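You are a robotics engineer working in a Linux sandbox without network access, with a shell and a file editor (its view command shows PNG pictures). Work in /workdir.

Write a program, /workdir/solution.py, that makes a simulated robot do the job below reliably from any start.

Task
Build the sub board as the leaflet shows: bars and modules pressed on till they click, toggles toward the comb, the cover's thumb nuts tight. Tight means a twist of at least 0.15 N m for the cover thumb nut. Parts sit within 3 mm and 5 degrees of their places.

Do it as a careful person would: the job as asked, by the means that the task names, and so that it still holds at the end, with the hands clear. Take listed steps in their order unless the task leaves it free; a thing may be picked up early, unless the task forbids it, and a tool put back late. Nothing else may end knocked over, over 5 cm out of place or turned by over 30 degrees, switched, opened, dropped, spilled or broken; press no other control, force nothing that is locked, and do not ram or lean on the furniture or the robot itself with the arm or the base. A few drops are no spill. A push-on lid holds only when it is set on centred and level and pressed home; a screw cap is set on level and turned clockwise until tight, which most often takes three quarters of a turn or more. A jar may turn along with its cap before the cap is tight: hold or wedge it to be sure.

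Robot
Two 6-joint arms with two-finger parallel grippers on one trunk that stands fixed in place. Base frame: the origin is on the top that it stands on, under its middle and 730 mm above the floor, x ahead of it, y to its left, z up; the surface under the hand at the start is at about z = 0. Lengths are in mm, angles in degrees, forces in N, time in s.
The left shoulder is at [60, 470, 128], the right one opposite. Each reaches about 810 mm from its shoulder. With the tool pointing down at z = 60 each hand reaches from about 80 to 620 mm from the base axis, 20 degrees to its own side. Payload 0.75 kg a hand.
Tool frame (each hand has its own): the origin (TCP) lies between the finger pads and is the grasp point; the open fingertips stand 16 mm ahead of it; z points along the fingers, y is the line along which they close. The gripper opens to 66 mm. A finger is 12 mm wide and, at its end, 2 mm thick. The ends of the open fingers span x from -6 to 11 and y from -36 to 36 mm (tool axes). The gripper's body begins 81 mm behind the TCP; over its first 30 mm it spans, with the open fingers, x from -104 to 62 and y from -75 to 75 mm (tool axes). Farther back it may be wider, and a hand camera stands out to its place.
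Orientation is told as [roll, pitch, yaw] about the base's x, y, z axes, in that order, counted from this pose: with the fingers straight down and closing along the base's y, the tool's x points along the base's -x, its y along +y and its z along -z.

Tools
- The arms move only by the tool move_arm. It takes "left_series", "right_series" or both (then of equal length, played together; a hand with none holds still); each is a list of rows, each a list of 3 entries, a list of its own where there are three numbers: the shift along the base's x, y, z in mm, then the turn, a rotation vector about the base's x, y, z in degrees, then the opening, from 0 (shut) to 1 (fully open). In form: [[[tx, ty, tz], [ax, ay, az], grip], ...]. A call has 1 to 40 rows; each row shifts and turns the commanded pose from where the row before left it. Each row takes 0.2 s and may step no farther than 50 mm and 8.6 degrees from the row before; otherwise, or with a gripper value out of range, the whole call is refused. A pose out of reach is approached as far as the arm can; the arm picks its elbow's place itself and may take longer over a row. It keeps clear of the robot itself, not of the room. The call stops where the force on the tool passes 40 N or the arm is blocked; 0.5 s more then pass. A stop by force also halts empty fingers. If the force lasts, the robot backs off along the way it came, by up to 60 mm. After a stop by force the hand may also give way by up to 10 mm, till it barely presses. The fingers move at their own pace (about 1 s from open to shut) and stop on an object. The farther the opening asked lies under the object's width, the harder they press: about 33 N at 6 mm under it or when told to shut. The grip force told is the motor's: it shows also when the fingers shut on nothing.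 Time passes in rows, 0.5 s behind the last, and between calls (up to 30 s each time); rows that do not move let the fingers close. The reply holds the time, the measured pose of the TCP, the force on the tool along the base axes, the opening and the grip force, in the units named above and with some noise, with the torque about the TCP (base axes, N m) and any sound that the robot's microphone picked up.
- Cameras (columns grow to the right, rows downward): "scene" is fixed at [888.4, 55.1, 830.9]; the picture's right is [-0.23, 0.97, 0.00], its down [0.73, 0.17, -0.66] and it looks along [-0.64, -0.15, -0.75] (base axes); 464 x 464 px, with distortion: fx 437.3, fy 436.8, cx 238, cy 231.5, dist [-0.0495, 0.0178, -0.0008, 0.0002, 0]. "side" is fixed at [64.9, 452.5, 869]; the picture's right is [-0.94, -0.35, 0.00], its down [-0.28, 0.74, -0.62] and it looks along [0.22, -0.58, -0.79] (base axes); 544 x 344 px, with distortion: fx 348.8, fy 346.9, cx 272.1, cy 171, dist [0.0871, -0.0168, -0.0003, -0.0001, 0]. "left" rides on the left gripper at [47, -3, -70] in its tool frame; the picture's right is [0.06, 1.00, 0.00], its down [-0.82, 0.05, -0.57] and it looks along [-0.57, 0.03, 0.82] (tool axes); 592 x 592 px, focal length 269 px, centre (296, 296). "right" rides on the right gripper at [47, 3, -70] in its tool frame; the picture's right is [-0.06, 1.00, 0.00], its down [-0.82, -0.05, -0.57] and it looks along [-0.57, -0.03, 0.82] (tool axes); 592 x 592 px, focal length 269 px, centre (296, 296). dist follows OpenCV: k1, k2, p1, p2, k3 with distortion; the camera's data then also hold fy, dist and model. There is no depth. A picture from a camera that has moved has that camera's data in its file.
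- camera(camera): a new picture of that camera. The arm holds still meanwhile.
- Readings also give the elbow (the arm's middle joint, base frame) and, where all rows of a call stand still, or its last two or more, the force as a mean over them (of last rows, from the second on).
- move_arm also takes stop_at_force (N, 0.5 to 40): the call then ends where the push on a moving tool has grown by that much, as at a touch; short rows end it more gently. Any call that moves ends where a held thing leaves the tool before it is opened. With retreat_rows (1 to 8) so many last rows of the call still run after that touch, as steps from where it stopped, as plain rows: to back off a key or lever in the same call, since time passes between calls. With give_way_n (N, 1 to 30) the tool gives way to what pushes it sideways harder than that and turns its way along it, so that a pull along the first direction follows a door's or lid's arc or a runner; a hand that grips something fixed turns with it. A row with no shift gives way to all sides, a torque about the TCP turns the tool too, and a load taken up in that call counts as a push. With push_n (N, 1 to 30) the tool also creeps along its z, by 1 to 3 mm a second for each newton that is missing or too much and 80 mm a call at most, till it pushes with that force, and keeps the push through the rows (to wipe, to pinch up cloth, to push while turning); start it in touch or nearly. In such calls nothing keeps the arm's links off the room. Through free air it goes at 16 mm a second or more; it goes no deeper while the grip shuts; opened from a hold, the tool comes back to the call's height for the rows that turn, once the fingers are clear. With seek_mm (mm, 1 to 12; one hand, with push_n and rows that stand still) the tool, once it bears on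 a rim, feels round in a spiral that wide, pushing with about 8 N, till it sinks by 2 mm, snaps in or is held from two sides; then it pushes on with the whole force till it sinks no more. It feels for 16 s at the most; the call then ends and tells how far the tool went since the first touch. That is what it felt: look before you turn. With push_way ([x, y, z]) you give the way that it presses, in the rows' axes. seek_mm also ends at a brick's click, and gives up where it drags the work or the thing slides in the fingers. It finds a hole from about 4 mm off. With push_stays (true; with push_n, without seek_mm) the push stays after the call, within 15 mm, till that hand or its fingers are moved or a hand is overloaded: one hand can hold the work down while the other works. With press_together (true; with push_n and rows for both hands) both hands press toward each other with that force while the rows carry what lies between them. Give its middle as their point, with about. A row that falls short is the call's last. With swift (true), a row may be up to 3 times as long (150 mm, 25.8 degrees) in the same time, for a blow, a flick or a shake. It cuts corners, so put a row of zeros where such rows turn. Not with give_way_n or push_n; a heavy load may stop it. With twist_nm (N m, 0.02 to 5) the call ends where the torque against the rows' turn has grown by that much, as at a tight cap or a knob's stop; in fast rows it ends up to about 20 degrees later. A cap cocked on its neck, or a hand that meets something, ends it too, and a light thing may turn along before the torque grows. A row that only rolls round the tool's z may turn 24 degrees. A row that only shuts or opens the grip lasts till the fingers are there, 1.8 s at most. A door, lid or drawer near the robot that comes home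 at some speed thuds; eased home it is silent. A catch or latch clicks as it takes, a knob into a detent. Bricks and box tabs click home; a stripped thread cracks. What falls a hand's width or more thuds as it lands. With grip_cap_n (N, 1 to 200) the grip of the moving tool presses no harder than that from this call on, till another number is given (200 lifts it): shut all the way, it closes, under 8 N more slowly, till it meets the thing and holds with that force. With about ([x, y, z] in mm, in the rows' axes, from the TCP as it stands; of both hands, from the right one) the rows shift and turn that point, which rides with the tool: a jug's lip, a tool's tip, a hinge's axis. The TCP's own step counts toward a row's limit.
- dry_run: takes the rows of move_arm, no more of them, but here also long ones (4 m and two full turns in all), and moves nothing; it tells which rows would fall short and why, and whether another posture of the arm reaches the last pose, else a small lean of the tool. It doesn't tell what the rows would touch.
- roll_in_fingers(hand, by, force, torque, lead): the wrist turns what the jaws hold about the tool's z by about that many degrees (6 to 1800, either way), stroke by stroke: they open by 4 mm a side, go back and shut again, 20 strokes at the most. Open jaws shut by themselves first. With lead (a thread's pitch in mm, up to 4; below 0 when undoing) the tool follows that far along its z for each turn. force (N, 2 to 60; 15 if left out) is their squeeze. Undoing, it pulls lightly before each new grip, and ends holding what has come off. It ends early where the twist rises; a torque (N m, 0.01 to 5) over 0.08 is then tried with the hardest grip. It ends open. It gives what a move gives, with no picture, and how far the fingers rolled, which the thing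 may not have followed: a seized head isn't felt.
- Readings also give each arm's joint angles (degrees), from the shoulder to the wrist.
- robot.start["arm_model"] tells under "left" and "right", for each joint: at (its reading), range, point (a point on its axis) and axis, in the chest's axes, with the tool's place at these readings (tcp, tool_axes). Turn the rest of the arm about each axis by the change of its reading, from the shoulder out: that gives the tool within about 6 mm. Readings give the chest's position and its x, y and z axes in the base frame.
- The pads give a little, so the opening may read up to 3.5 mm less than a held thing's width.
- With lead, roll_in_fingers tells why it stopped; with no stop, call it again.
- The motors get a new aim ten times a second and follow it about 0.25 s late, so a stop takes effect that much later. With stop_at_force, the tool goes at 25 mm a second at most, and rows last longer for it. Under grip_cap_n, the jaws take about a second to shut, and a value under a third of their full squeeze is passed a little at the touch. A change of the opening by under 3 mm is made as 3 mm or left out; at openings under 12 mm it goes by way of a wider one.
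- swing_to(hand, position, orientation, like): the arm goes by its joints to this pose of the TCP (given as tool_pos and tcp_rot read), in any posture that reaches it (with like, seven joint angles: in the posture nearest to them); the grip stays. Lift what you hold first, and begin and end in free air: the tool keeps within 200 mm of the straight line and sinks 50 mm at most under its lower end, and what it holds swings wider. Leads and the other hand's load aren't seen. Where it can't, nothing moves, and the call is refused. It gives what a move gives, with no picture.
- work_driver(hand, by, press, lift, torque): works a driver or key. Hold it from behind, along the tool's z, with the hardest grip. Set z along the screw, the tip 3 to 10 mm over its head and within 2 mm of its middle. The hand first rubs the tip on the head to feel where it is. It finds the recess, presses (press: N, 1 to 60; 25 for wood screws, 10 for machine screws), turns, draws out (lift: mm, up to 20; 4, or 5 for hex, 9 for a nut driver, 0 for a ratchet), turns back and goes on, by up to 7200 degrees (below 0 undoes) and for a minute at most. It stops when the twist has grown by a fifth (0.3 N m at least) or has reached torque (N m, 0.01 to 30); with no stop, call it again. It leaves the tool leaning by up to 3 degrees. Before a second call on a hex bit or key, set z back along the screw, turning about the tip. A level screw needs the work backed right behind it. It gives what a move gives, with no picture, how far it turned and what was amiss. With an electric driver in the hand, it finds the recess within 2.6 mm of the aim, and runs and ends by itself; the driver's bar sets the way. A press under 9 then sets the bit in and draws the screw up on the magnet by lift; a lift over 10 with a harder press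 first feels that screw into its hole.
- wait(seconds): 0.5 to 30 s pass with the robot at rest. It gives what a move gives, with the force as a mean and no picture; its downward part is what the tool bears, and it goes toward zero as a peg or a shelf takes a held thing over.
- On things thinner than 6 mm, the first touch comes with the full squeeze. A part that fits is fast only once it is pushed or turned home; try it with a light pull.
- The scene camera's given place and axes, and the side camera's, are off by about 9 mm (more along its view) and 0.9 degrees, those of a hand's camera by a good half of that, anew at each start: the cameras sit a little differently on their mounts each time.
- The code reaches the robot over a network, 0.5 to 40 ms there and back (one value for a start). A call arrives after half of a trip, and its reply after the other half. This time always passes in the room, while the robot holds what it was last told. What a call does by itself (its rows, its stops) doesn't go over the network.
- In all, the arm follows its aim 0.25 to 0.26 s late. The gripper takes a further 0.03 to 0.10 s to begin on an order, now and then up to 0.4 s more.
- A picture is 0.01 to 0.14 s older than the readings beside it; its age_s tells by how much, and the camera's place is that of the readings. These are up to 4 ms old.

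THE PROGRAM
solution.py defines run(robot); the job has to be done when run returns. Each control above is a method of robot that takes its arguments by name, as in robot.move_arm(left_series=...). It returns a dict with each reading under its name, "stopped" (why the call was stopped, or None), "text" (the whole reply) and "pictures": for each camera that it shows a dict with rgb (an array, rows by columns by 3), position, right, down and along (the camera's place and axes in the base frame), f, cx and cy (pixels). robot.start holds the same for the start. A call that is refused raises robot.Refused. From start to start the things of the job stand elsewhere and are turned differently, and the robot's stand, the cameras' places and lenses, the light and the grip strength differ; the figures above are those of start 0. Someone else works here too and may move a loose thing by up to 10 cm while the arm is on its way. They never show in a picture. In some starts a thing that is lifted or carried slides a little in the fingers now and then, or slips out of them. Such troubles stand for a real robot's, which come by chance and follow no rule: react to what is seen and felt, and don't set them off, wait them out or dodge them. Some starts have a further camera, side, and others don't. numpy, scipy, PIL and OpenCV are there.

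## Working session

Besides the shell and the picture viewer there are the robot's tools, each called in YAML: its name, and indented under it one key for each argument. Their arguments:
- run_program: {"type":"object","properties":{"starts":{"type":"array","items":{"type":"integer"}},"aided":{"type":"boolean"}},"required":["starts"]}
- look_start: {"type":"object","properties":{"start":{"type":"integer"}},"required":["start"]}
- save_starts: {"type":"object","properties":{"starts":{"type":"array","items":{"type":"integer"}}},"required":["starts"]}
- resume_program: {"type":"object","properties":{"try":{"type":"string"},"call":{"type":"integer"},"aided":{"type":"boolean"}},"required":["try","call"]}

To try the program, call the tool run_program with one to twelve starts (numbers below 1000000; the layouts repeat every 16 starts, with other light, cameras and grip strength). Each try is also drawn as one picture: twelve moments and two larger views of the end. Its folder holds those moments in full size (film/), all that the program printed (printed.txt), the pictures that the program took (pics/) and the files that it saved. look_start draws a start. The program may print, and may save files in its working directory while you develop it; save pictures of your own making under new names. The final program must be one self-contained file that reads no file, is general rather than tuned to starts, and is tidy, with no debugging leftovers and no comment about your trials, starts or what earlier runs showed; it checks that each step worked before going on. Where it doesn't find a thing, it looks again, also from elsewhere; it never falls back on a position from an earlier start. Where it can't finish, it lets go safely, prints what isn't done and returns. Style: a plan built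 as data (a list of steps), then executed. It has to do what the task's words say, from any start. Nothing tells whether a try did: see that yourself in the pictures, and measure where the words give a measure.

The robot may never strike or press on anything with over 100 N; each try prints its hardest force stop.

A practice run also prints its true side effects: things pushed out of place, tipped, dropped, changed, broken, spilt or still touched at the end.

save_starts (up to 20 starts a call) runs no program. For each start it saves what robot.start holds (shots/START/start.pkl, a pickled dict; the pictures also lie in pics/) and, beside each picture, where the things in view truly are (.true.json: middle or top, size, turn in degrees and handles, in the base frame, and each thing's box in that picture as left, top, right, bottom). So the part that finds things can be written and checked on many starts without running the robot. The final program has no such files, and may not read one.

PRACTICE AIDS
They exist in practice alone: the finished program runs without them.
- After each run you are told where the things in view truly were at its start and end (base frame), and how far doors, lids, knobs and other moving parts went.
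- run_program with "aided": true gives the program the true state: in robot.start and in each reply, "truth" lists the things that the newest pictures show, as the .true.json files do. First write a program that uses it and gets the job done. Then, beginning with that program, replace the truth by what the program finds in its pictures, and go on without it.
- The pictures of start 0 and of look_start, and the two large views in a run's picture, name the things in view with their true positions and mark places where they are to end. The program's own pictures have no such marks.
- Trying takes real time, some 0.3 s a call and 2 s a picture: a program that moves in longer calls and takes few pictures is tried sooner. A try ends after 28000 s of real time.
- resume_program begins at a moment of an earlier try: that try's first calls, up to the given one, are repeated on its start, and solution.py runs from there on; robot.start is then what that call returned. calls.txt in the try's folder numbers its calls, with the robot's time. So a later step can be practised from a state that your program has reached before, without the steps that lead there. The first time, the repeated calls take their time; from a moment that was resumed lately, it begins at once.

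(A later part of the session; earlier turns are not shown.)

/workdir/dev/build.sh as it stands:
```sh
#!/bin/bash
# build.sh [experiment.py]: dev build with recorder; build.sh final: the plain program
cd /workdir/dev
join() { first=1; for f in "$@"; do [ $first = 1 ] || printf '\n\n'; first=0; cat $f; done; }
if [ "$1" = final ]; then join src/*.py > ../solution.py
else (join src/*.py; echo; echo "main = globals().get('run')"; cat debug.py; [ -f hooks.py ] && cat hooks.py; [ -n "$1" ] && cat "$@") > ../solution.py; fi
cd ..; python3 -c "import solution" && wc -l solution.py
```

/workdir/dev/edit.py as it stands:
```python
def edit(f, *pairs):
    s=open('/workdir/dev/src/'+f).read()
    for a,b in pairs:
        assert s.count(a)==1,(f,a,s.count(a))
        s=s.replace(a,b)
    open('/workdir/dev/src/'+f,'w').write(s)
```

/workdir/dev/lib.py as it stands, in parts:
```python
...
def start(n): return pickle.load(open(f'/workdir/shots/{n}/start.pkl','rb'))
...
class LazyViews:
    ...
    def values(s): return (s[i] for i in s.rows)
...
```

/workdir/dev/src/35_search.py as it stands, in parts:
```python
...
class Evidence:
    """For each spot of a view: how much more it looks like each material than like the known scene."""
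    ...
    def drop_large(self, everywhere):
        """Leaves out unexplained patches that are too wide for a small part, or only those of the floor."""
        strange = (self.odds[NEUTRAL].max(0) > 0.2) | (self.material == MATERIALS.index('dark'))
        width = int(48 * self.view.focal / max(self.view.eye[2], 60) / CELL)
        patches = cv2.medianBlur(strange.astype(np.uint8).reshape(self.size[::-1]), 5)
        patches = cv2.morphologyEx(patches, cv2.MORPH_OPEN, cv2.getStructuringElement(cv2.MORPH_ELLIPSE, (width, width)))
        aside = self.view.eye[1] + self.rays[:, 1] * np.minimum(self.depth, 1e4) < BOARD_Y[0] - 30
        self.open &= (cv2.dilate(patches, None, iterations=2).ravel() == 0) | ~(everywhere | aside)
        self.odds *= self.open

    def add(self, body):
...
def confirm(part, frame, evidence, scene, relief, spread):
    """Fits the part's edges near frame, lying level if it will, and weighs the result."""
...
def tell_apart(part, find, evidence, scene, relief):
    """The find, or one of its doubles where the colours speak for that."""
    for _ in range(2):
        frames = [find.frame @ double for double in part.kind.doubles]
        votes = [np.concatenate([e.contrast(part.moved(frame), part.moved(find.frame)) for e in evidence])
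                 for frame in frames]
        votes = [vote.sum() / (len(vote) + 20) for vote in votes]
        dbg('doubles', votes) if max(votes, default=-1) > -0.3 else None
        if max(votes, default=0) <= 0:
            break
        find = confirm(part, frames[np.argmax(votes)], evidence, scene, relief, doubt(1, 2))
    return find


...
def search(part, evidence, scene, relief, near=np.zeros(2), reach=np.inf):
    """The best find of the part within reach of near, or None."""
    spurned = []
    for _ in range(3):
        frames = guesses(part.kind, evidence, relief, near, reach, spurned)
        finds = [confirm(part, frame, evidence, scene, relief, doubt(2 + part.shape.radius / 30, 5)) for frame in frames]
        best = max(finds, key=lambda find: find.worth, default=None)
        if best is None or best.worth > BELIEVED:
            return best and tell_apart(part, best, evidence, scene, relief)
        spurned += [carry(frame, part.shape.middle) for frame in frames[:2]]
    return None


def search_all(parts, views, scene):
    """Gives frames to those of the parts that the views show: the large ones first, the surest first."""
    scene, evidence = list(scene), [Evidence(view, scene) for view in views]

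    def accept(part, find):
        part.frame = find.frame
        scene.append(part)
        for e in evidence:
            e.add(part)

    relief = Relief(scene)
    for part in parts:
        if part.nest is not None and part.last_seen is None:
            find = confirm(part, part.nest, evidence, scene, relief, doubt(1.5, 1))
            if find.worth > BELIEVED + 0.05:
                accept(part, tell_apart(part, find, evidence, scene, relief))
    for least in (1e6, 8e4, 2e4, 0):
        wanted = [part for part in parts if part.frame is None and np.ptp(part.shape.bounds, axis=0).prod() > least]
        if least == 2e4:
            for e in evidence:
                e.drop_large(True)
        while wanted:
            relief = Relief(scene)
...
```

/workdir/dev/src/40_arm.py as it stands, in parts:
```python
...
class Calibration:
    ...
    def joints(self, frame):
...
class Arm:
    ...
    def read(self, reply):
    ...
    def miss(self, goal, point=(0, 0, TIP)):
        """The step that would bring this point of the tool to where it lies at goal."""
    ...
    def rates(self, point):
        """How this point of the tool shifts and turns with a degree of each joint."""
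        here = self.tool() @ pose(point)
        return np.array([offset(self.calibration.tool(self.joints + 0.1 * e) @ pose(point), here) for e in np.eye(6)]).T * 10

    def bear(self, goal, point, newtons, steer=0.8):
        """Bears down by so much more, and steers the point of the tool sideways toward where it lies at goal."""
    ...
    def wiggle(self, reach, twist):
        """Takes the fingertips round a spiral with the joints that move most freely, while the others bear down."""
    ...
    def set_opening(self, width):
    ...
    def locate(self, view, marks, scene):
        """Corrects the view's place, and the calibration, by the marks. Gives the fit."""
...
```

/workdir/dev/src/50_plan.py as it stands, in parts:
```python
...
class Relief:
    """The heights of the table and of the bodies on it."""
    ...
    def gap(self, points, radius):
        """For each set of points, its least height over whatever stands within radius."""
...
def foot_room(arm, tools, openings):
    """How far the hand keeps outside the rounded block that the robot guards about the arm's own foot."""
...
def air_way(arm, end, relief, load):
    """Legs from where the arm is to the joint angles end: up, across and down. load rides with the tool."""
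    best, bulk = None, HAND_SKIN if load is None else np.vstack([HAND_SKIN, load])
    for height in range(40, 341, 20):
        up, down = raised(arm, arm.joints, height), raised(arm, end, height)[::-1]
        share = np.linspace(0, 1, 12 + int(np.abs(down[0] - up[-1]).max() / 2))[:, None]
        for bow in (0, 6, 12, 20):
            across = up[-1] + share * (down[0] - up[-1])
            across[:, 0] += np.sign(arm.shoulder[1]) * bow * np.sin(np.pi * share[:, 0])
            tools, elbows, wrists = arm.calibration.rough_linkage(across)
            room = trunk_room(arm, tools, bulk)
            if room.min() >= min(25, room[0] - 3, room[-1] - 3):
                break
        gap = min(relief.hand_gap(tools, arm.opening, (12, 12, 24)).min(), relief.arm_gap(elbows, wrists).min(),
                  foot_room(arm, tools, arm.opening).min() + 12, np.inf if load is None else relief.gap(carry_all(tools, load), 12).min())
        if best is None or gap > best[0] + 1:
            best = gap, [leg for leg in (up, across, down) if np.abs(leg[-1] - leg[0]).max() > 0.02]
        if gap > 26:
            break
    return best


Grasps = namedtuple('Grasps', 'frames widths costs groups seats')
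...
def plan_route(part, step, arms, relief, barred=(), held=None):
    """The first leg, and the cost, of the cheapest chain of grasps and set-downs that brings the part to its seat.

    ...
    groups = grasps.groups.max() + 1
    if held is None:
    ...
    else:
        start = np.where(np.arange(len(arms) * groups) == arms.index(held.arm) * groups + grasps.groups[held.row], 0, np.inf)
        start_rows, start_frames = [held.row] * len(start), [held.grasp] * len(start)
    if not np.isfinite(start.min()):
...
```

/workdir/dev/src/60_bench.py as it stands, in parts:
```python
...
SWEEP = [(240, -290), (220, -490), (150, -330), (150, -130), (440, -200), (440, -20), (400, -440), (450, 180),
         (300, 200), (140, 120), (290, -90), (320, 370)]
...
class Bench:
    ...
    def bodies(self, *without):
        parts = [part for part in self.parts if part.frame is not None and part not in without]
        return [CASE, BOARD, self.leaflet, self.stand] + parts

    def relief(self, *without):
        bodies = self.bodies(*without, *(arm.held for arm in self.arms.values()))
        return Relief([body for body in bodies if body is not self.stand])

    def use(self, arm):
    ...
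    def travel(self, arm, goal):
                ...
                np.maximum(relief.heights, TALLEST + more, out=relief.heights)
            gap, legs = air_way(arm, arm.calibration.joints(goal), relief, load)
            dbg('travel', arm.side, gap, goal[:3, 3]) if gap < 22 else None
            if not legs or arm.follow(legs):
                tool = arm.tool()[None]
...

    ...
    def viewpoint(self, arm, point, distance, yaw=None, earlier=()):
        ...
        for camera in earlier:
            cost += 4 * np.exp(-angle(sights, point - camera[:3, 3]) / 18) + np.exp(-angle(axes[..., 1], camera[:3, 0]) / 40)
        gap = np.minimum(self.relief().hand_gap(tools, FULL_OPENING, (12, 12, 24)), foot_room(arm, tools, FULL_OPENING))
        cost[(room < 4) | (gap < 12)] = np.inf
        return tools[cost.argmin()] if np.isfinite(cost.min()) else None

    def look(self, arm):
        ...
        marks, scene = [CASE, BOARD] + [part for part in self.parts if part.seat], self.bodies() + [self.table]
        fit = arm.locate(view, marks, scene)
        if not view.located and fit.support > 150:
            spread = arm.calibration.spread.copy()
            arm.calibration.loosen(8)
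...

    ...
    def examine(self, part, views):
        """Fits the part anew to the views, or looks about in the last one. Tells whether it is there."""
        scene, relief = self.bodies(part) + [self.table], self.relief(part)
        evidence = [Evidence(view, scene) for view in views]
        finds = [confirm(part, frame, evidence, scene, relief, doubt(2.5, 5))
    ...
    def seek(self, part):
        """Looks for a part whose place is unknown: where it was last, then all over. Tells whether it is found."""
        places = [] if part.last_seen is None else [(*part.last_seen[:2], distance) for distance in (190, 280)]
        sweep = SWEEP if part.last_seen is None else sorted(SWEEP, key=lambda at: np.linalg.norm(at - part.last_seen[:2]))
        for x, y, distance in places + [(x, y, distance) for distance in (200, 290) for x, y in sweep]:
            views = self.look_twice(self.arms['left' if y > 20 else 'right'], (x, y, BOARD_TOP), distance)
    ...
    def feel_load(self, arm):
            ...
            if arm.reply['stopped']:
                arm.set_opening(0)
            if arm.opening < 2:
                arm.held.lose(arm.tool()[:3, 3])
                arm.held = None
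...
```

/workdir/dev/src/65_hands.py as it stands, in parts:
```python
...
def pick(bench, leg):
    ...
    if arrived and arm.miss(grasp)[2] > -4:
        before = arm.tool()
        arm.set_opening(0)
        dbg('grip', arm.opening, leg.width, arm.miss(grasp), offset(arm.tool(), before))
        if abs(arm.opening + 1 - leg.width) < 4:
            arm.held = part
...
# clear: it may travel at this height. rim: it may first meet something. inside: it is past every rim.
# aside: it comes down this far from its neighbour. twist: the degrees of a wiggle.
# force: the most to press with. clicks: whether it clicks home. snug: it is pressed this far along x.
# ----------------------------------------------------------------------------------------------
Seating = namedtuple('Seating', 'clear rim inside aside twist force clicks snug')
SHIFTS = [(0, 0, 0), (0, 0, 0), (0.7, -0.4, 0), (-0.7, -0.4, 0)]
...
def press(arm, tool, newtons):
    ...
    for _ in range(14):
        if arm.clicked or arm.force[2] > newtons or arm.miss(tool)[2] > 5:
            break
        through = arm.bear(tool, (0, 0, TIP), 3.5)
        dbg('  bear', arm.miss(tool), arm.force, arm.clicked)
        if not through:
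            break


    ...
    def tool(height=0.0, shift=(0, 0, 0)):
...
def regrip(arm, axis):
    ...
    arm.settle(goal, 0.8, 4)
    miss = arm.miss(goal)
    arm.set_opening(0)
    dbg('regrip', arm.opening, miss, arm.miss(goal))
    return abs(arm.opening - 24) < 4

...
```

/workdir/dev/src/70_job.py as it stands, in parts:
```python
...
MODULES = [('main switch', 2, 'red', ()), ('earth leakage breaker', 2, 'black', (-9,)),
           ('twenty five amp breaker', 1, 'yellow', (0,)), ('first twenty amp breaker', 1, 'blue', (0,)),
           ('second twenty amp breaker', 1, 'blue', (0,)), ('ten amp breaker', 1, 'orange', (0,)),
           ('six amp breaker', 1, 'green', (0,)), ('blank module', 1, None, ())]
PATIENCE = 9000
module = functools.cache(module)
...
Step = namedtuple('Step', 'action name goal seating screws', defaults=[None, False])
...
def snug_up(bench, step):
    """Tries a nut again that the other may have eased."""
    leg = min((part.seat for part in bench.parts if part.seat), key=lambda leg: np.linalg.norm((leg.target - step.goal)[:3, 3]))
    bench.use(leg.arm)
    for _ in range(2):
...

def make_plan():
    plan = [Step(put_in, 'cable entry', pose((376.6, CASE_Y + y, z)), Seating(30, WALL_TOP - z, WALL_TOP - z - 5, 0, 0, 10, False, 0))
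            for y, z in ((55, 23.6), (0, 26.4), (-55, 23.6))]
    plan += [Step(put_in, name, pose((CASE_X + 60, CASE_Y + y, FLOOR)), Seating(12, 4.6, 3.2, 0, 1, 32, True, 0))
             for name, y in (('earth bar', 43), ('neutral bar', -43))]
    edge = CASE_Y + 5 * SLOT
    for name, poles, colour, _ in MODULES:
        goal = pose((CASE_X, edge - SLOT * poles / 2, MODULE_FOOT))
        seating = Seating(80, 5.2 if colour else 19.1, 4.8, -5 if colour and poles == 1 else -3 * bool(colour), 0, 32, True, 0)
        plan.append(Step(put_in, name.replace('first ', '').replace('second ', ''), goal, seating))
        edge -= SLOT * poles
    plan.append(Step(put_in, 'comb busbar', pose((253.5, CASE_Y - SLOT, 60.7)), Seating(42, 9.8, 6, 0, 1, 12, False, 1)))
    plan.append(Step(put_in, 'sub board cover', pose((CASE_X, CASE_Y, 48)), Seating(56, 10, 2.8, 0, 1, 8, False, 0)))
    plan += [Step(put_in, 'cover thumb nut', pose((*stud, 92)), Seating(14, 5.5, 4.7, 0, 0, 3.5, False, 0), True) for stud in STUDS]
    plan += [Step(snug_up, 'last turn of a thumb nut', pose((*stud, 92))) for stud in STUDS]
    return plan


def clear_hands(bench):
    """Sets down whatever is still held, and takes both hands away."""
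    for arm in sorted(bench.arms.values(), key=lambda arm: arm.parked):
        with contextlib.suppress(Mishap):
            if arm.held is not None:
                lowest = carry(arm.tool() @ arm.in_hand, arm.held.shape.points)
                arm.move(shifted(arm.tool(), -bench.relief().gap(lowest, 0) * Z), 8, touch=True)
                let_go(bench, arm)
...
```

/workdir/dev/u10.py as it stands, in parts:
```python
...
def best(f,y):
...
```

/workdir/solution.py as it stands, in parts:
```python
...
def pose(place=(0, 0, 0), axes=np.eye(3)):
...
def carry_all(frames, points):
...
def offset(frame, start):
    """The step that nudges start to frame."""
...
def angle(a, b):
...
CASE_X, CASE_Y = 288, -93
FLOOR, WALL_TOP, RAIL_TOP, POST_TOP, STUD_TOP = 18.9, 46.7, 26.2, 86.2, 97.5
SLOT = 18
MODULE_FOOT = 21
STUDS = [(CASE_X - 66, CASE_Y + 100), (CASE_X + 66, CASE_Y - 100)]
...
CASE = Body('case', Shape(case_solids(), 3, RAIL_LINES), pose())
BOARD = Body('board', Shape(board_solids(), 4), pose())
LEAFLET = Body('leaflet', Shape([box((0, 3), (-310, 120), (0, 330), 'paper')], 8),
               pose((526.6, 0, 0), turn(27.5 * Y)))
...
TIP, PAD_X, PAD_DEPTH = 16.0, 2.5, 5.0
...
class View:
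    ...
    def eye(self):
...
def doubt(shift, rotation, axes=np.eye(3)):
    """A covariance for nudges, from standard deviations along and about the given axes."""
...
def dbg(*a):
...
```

```bash
cd /workdir/dev; cp -r src src_old24; cat > /tmp/e.py <<'E'
import sys; sys.path.insert(0,'/workdir/dev')
from edit import edit
edit('35_search.py',
("""        patches = cv2.morphologyEx(patches, cv2.MORPH_OPEN, cv2.getStructuringElement(cv2.MORPH_ELLIPSE, (width, width)))
""","""        disc = cv2.getStructuringElement(cv2.MORPH_ELLIPSE, (width, width))
        patches = cv2.morphologyEx(patches, cv2.MORPH_OPEN, disc)
"""),
("""        finds = [confirm(part, frame, evidence, scene, relief, doubt(2 + part.shape.radius / 30, 5)) for frame in frames]
""","""        finds = [confirm(part, frame, evidence, scene, relief, spread) for frame in frames]
"""),
("""    spurned = []
    for _ in range(3):
        frames = guesses""","""    spurned, spread = [], doubt(2 + part.shape.radius / 30, 5)
    for _ in range(3):
        frames = guesses"""),
("""    scene, evidence = list(scene), [Evidence(view, scene) for view in views]

    def accept(part, find):
        part.frame = find.frame
        scene.append(part)
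        for e in evidence:
            e.add(part)

    relief = Relief(scene)
""","""    scene, evidence = list(scene), [Evidence(view, scene) for view in views]

    def accept(part, find):
        part.frame = find.frame
        scene.append(part)
        for e in evidence:
            e.add(part)

    def ground():
        return Relief([body for body in scene if body.name != LEAFLET.name])

    relief = ground()
"""),
("""            relief = Relief(scene)
            finds""","""            relief = ground()
            finds"""),
("""        dbg('doubles', votes) if max(votes, default=-1) > -0.3 else None
""","""        dbg('doubles', votes) if max(votes, default=-1) > -0.3 else None
"""))
edit('40_arm.py',
("""        return np.array([offset(self.calibration.tool(self.joints + 0.1 * e) @ pose(point), here) for e in np.eye(6)]).T * 10
""","""        nearby = [self.calibration.tool(self.joints + 0.1 * e) @ pose(point) for e in np.eye(6)]
        return np.array([offset(there, here) for there in nearby]).T * 10
"""))
edit('50_plan.py',
("""                  foot_room(arm, tools, arm.opening).min() + 12, np.inf if load is None else relief.gap(carry_all(tools, load), 12).min())
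""","""                  foot_room(arm, tools, arm.opening).min() + 12,
                  np.inf if load is None else relief.gap(carry_all(tools, load), 12).min())
"""),
("""            break
    return best
""","""            break
    return best[1]
"""),
("""        start = np.where(np.arange(len(arms) * groups) == arms.index(held.arm) * groups + grasps.groups[held.row], 0, np.inf)
""","""        start = np.full(len(arms) * groups, np.inf)
        start[arms.index(held.arm) * groups + grasps.groups[held.row]] = 0
"""))
edit('60_bench.py',
("""        parts = [part for part in self.parts if part.frame is not None and part not in without]
        return [CASE, BOARD, self.leaflet, self.stand] + parts

    def relief(self, *without):
        bodies = self.bodies(*without, *(arm.held for arm in self.arms.values()))
        return Relief([body for body in bodies if body is not self.stand])
""","""        bodies = [CASE, BOARD, self.leaflet, self.stand] + self.parts
        return [body for body in bodies if body.frame is not None and body not in without]

    def relief(self, *without):
        return Relief(self.bodies(self.stand, *without, *(arm.held for arm in self.arms.values())))
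"""),
("""            gap, legs = air_way(arm, arm.calibration.joints(goal), relief, load)
            dbg('travel', arm.side, gap, goal[:3, 3]) if gap < 22 else None
""","""            legs = air_way(arm, arm.calibration.joints(goal), relief, load)
"""),
("""            cost += 4 * np.exp(-angle(sights, point - camera[:3, 3]) / 18) + np.exp(-angle(axes[..., 1], camera[:3, 0]) / 40)
""","""            cost += 4 * np.exp(-angle(sights, point - camera[:3, 3]) / 18)
            cost += np.exp(-angle(axes[..., 1], camera[:3, 0]) / 40)
"""),
("""            fit = arm.locate(view, marks, scene)
            dbg('relocate', fit.score, fit.support, view.located)
""","""            arm.locate(view, marks, scene)
            dbg('relocate', fit.score, fit.support, view.located)
"""),
("""        scene, relief = self.bodies(part) + [self.table], self.relief(part)
""","""        scene, relief = self.bodies(part) + [self.table], self.relief(part, self.leaflet)
"""),
("""        places = [] if part.last_seen is None else [(*part.last_seen[:2], distance) for distance in (190, 280)]
        sweep = SWEEP if part.last_seen is None else sorted(SWEEP, key=lambda at: np.linalg.norm(at - part.last_seen[:2]))
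""","""        places, sweep = [], SWEEP
        if part.last_seen is not None:
            places = [(*part.last_seen[:2], distance) for distance in (190, 280)]
            sweep = sorted(SWEEP, key=lambda at: np.linalg.norm(at - part.last_seen[:2]))
"""))
edit('65_hands.py',
("""        before = arm.tool()
        arm.set_opening(0)
        dbg('grip', arm.opening, leg.width, arm.miss(grasp), offset(arm.tool(), before))
""","""        arm.set_opening(0)
        dbg('grip', arm.opening, leg.width, arm.miss(grasp))
"""),
("""    miss = arm.miss(goal)
    arm.set_opening(0)
    dbg('regrip', arm.opening, miss, arm.miss(goal))
""","""    arm.set_opening(0)
    dbg('regrip', arm.opening, arm.miss(goal))
"""),
("""        if arm.clicked or arm.force[2] > newtons or arm.miss(tool)[2] > 5:
            break
        through = arm.bear(tool, (0, 0, TIP), 3.5)
        dbg('  bear', arm.miss(tool), arm.force, arm.clicked)
        if not through:
            break
""","""        if arm.clicked or arm.force[2] > newtons or arm.miss(tool)[2] > 5 or not arm.bear(tool, (0, 0, TIP), 3.5):
            break
        dbg('  bear', arm.miss(tool), arm.force, arm.clicked)
"""))
edit('70_job.py',
("PATIENCE = 9000","PATIENCE = 5000"),
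("""    leg = min((part.seat for part in bench.parts if part.seat), key=lambda leg: np.linalg.norm((leg.target - step.goal)[:3, 3]))
""","""    legs = [part.seat for part in bench.parts if part.seat]
    leg = min(legs, key=lambda leg: np.linalg.norm((leg.target - step.goal)[:3, 3]))
"""))
s=open('/workdir/dev/src/70_job.py').read()
a=s.index('def make_plan'); b=s.index('def clear_hands')
s=s[:a]+'''def make_plan():
    plan = []
    for y, z in ((55, 23.6), (0, 26.4), (-55, 23.6)):
        seating = Seating(clear=30, rim=WALL_TOP - z, inside=WALL_TOP - z - 5, force=10)
        plan.append(Step(put_in, 'cable entry', pose((376.6, CASE_Y + y, z)), seating))
    for name, y in (('earth bar', 43), ('neutral bar', -43)):
        seating = Seating(clear=12, rim=4.6, inside=3.2, force=32, clicks=True, twist=1)
        plan.append(Step(put_in, name, pose((CASE_X + 60, CASE_Y + y, FLOOR)), seating))
    edge = CASE_Y + 5 * SLOT
    for name, poles, colour, _ in MODULES:
        seating = Seating(clear=80, rim=5.2 if colour else 19.1, inside=4.8, force=32, clicks=True,
                          aside=-5 if poles == 1 else -3)
        plan.append(Step(put_in, name, pose((CASE_X, edge - SLOT * poles / 2, MODULE_FOOT)), seating))
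        edge -= SLOT * poles
    seating = Seating(clear=42, rim=9.8, inside=6, force=12, twist=1, snug=1)
    plan.append(Step(put_in, 'comb busbar', pose((253.5, CASE_Y - SLOT, 60.7)), seating))
    seating = Seating(clear=56, rim=10, inside=2.8, force=8, twist=1)
    plan.append(Step(put_in, 'sub board cover', pose((CASE_X, CASE_Y, 48)), seating))
    seating = Seating(clear=14, rim=5.5, inside=4.7, force=3.5)
    plan += [Step(put_in, 'cover thumb nut', pose((*stud, 92)), seating, screws=True) for stud in STUDS]
    plan += [Step(snug_up, 'last turn of a thumb nut', pose((*stud, 92))) for stud in STUDS]
    return plan


'''+s[b:]
open('/workdir/dev/src/70_job.py','w').write(s)
edit('70_job.py',
("""           ('twenty five amp breaker', 1, 'yellow', (0,)), ('first twenty amp breaker', 1, 'blue', (0,)),
           ('second twenty amp breaker', 1, 'blue', (0,)), ('ten amp breaker', 1, 'orange', (0,)),
""","""           ('twenty five amp breaker', 1, 'yellow', (0,)), ('first twenty amp breaker', 1, 'blue', (0,)),
           ('second twenty amp breaker', 1, 'blue', (0,)), ('ten amp breaker', 1, 'orange', (0,)),
"""),
("""        plan.append(Step(put_in, name, pose((CASE_X, edge - SLOT * poles / 2, MODULE_FOOT)), seating))
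""","""        goal = pose((CASE_X, edge - SLOT * poles / 2, MODULE_FOOT))
        plan.append(Step(put_in, name.replace('first ', '').replace('second ', ''), goal, seating))
"""))
edit('65_hands.py',
("""# aside: it comes down this far from its neighbour. twist: the degrees of a wiggle.
# force: the most to press with. clicks: whether it clicks home. snug: it is pressed this far along x.
""","""# force: the most to press with. clicks: whether it clicks home. twist: the degrees of a wiggle.
# aside: it comes down this far from its neighbour. snug: it is pressed this far along x.
"""),
("""namedtuple('Seating', 'clear rim inside aside twist force clicks snug')""","""namedtuple('Seating', 'clear rim inside force clicks twist aside snug', defaults=[False, 0, 0, 0])"""))
E
python3 /tmp/e.py; grep -n "air_way\|Seating(" *.py | head; awk 'length>120 && !/dbg\(/{print FILENAME": "FNR": "length}' src/*.py
cat > strip.py <<'E'
"""strip.py: joins src/*.py without the dev-only statements -> ../solution.py"""
import ast,glob
out=[]
def is_dev(node):
    if not isinstance(node,ast.Expr): return False
    v=node.value
    if isinstance(v,ast.IfExp): v=v.body
    return isinstance(v,ast.Call) and getattr(v.func,'id','') in ('dbg','checkpoint')
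for f in sorted(glob.glob('/workdir/dev/src/*.py')):
    s=open(f).read(); drop=set()
    for n in ast.walk(ast.parse(s)):
        if is_dev(n): drop|=set(range(n.lineno,n.end_lineno+1))
    out.append(''.join(l for k,l in enumerate(s.splitlines(True),1) if k not in drop).rstrip('\n')+'\n')
s='\n\n'.join(out); ast.parse(s)
assert not any(w in s for w in ('dbg','truth','checkpoint')), 'left-over'
open('/workdir/solution.py','w').write(s)
E
sed -i 's#then join src/\*.py > ../solution.py#then python3 strip.py#' build.sh; ./build.sh final; python3 -m pyflakes ../solution.py; head -5 ../solution.py
```

```text
2342 solution.py
import contextlib
import functools
import itertools
from collections import namedtuple
python3.13: No module named pyflakes
```

```bash
cd /workdir/dev; cat > lint.py <<'E'
import ast,collections,builtins,symtable
s=open('/workdir/solution.py').read(); t=ast.parse(s)
loads=collections.Counter(n.id for n in ast.walk(t) if isinstance(n,ast.Name) and isinstance(n.ctx,ast.Load))
attrs=collections.Counter(n.attr for n in ast.walk(t) if isinstance(n,ast.Attribute) and isinstance(n.ctx,ast.Load))
top=set()
for n in t.body:
    names=[n.name] if isinstance(n,(ast.FunctionDef,ast.ClassDef)) else [x.id for x in ast.walk(n) if isinstance(x,ast.Name) and isinstance(x.ctx,ast.Store)] if isinstance(n,ast.Assign) else [(a.asname or a.name) for a in n.names] if isinstance(n,(ast.Import,ast.ImportFrom)) else []
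    top|=set(names)
    for x in names:
        if not loads[x]: print('unused',x)
    if isinstance(n,ast.ClassDef):
        for m in n.body:
            if isinstance(m,ast.FunctionDef) and not attrs[m.name] and not m.name.startswith('__'): print('unused method',n.name,m.name)
for n in ast.walk(t):
    if isinstance(n,ast.Attribute) and isinstance(n.ctx,ast.Store) and not attrs[n.attr]: print('unread attr',n.attr,n.lineno)
    if isinstance(n,ast.FunctionDef):
        L={x.id for x in ast.walk(n) if isinstance(x,ast.Name) and isinstance(x.ctx,ast.Load)}
        S={x.id for x in ast.walk(n) if isinstance(x,ast.Name) and isinstance(x.ctx,ast.Store)}|{a.arg for a in n.args.args}
        for v in S-L-{'_','self'}: print('unused local',n.name,v)
def walk(tab):
    for sym in tab.get_symbols():
        if sym.is_global() and sym.is_referenced() and sym.get_name() not in top and not hasattr(builtins,sym.get_name()): print('undefined',sym.get_name(),tab.get_name())
    for c in tab.get_children(): walk(c)
walk(symtable.symtable(s,'s','exec'))
print('long',[i for i,l in enumerate(s.splitlines(),1) if len(l)>120])
E
python3 lint.py; sed -n 30,259p src/10_geometry.py | grep -n '"""\|#\|^def \|^class ' | cut -c1-140
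```

```text
long []
2:def pose(place=(0, 0, 0), axes=np.eye(3)):
8:def inverse(frame):
12:def carry(frame, points):
16:def carry_all(frames, points):
22:def shifted(frame, shift):
26:def nudged(frame, step):
27:    """The frame shifted by step[:3] and turned about its own origin by step[3:]."""
31:def offset(frame, start):
32:    """The step that nudges start to frame."""
36:def angle(a, b):
40:def swing(start, end):
41:    """The smallest turn that takes one direction to another."""
48:def line(start, end, count=12):
49:    """Frames on the straight way from start to end."""
54:def wrapped(degrees):
58:# ----------------------------------------------------------------------------------------------
59:# Shapes made of boxes and upright rods
60:# ----------------------------------------------------------------------------------------------
73:def box(x, y, z, material, sharp=True):
74:    """A box from three ranges; a single number stands for a width about zero."""
79:def rod(x, y, diameter, z, material, sharp=True):
83:def around(middle, width):
87:def paint(z):
91:def lattice(solid, spacing):
92:    """Points all over the faces of a solid's box."""
98:class Shape:
99:    """Solids, and the sample points along their edges and along thin dark lines."""
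143:        """Points, tangents and owners of all edges, with the rods' outlines as seen from eye."""
156:        """Signed distance of points from the nearest solid."""
167:        """For each ray from eye: how far it runs, and the solid and the normal that it meets."""
196:class Body:
213:def cast(bodies, eye, rays):
214:    """What each ray meets first among the bodies."""
```

```bash
cd /workdir/dev; ./build.sh; timeout 400 python3 t12.py 12 2>&1 | tail -22 | cut -c1-170
```

```text
2425 solution.py
layout 12
  neutral bar  r p394 30>60 [ 120 -240] | r p85 44>45 [ 120 -140] | r p1 0>0 G
  cover thumb  ROOM 0 r p35 15>14 [ 430 -480] | r p11 0>0 G
```

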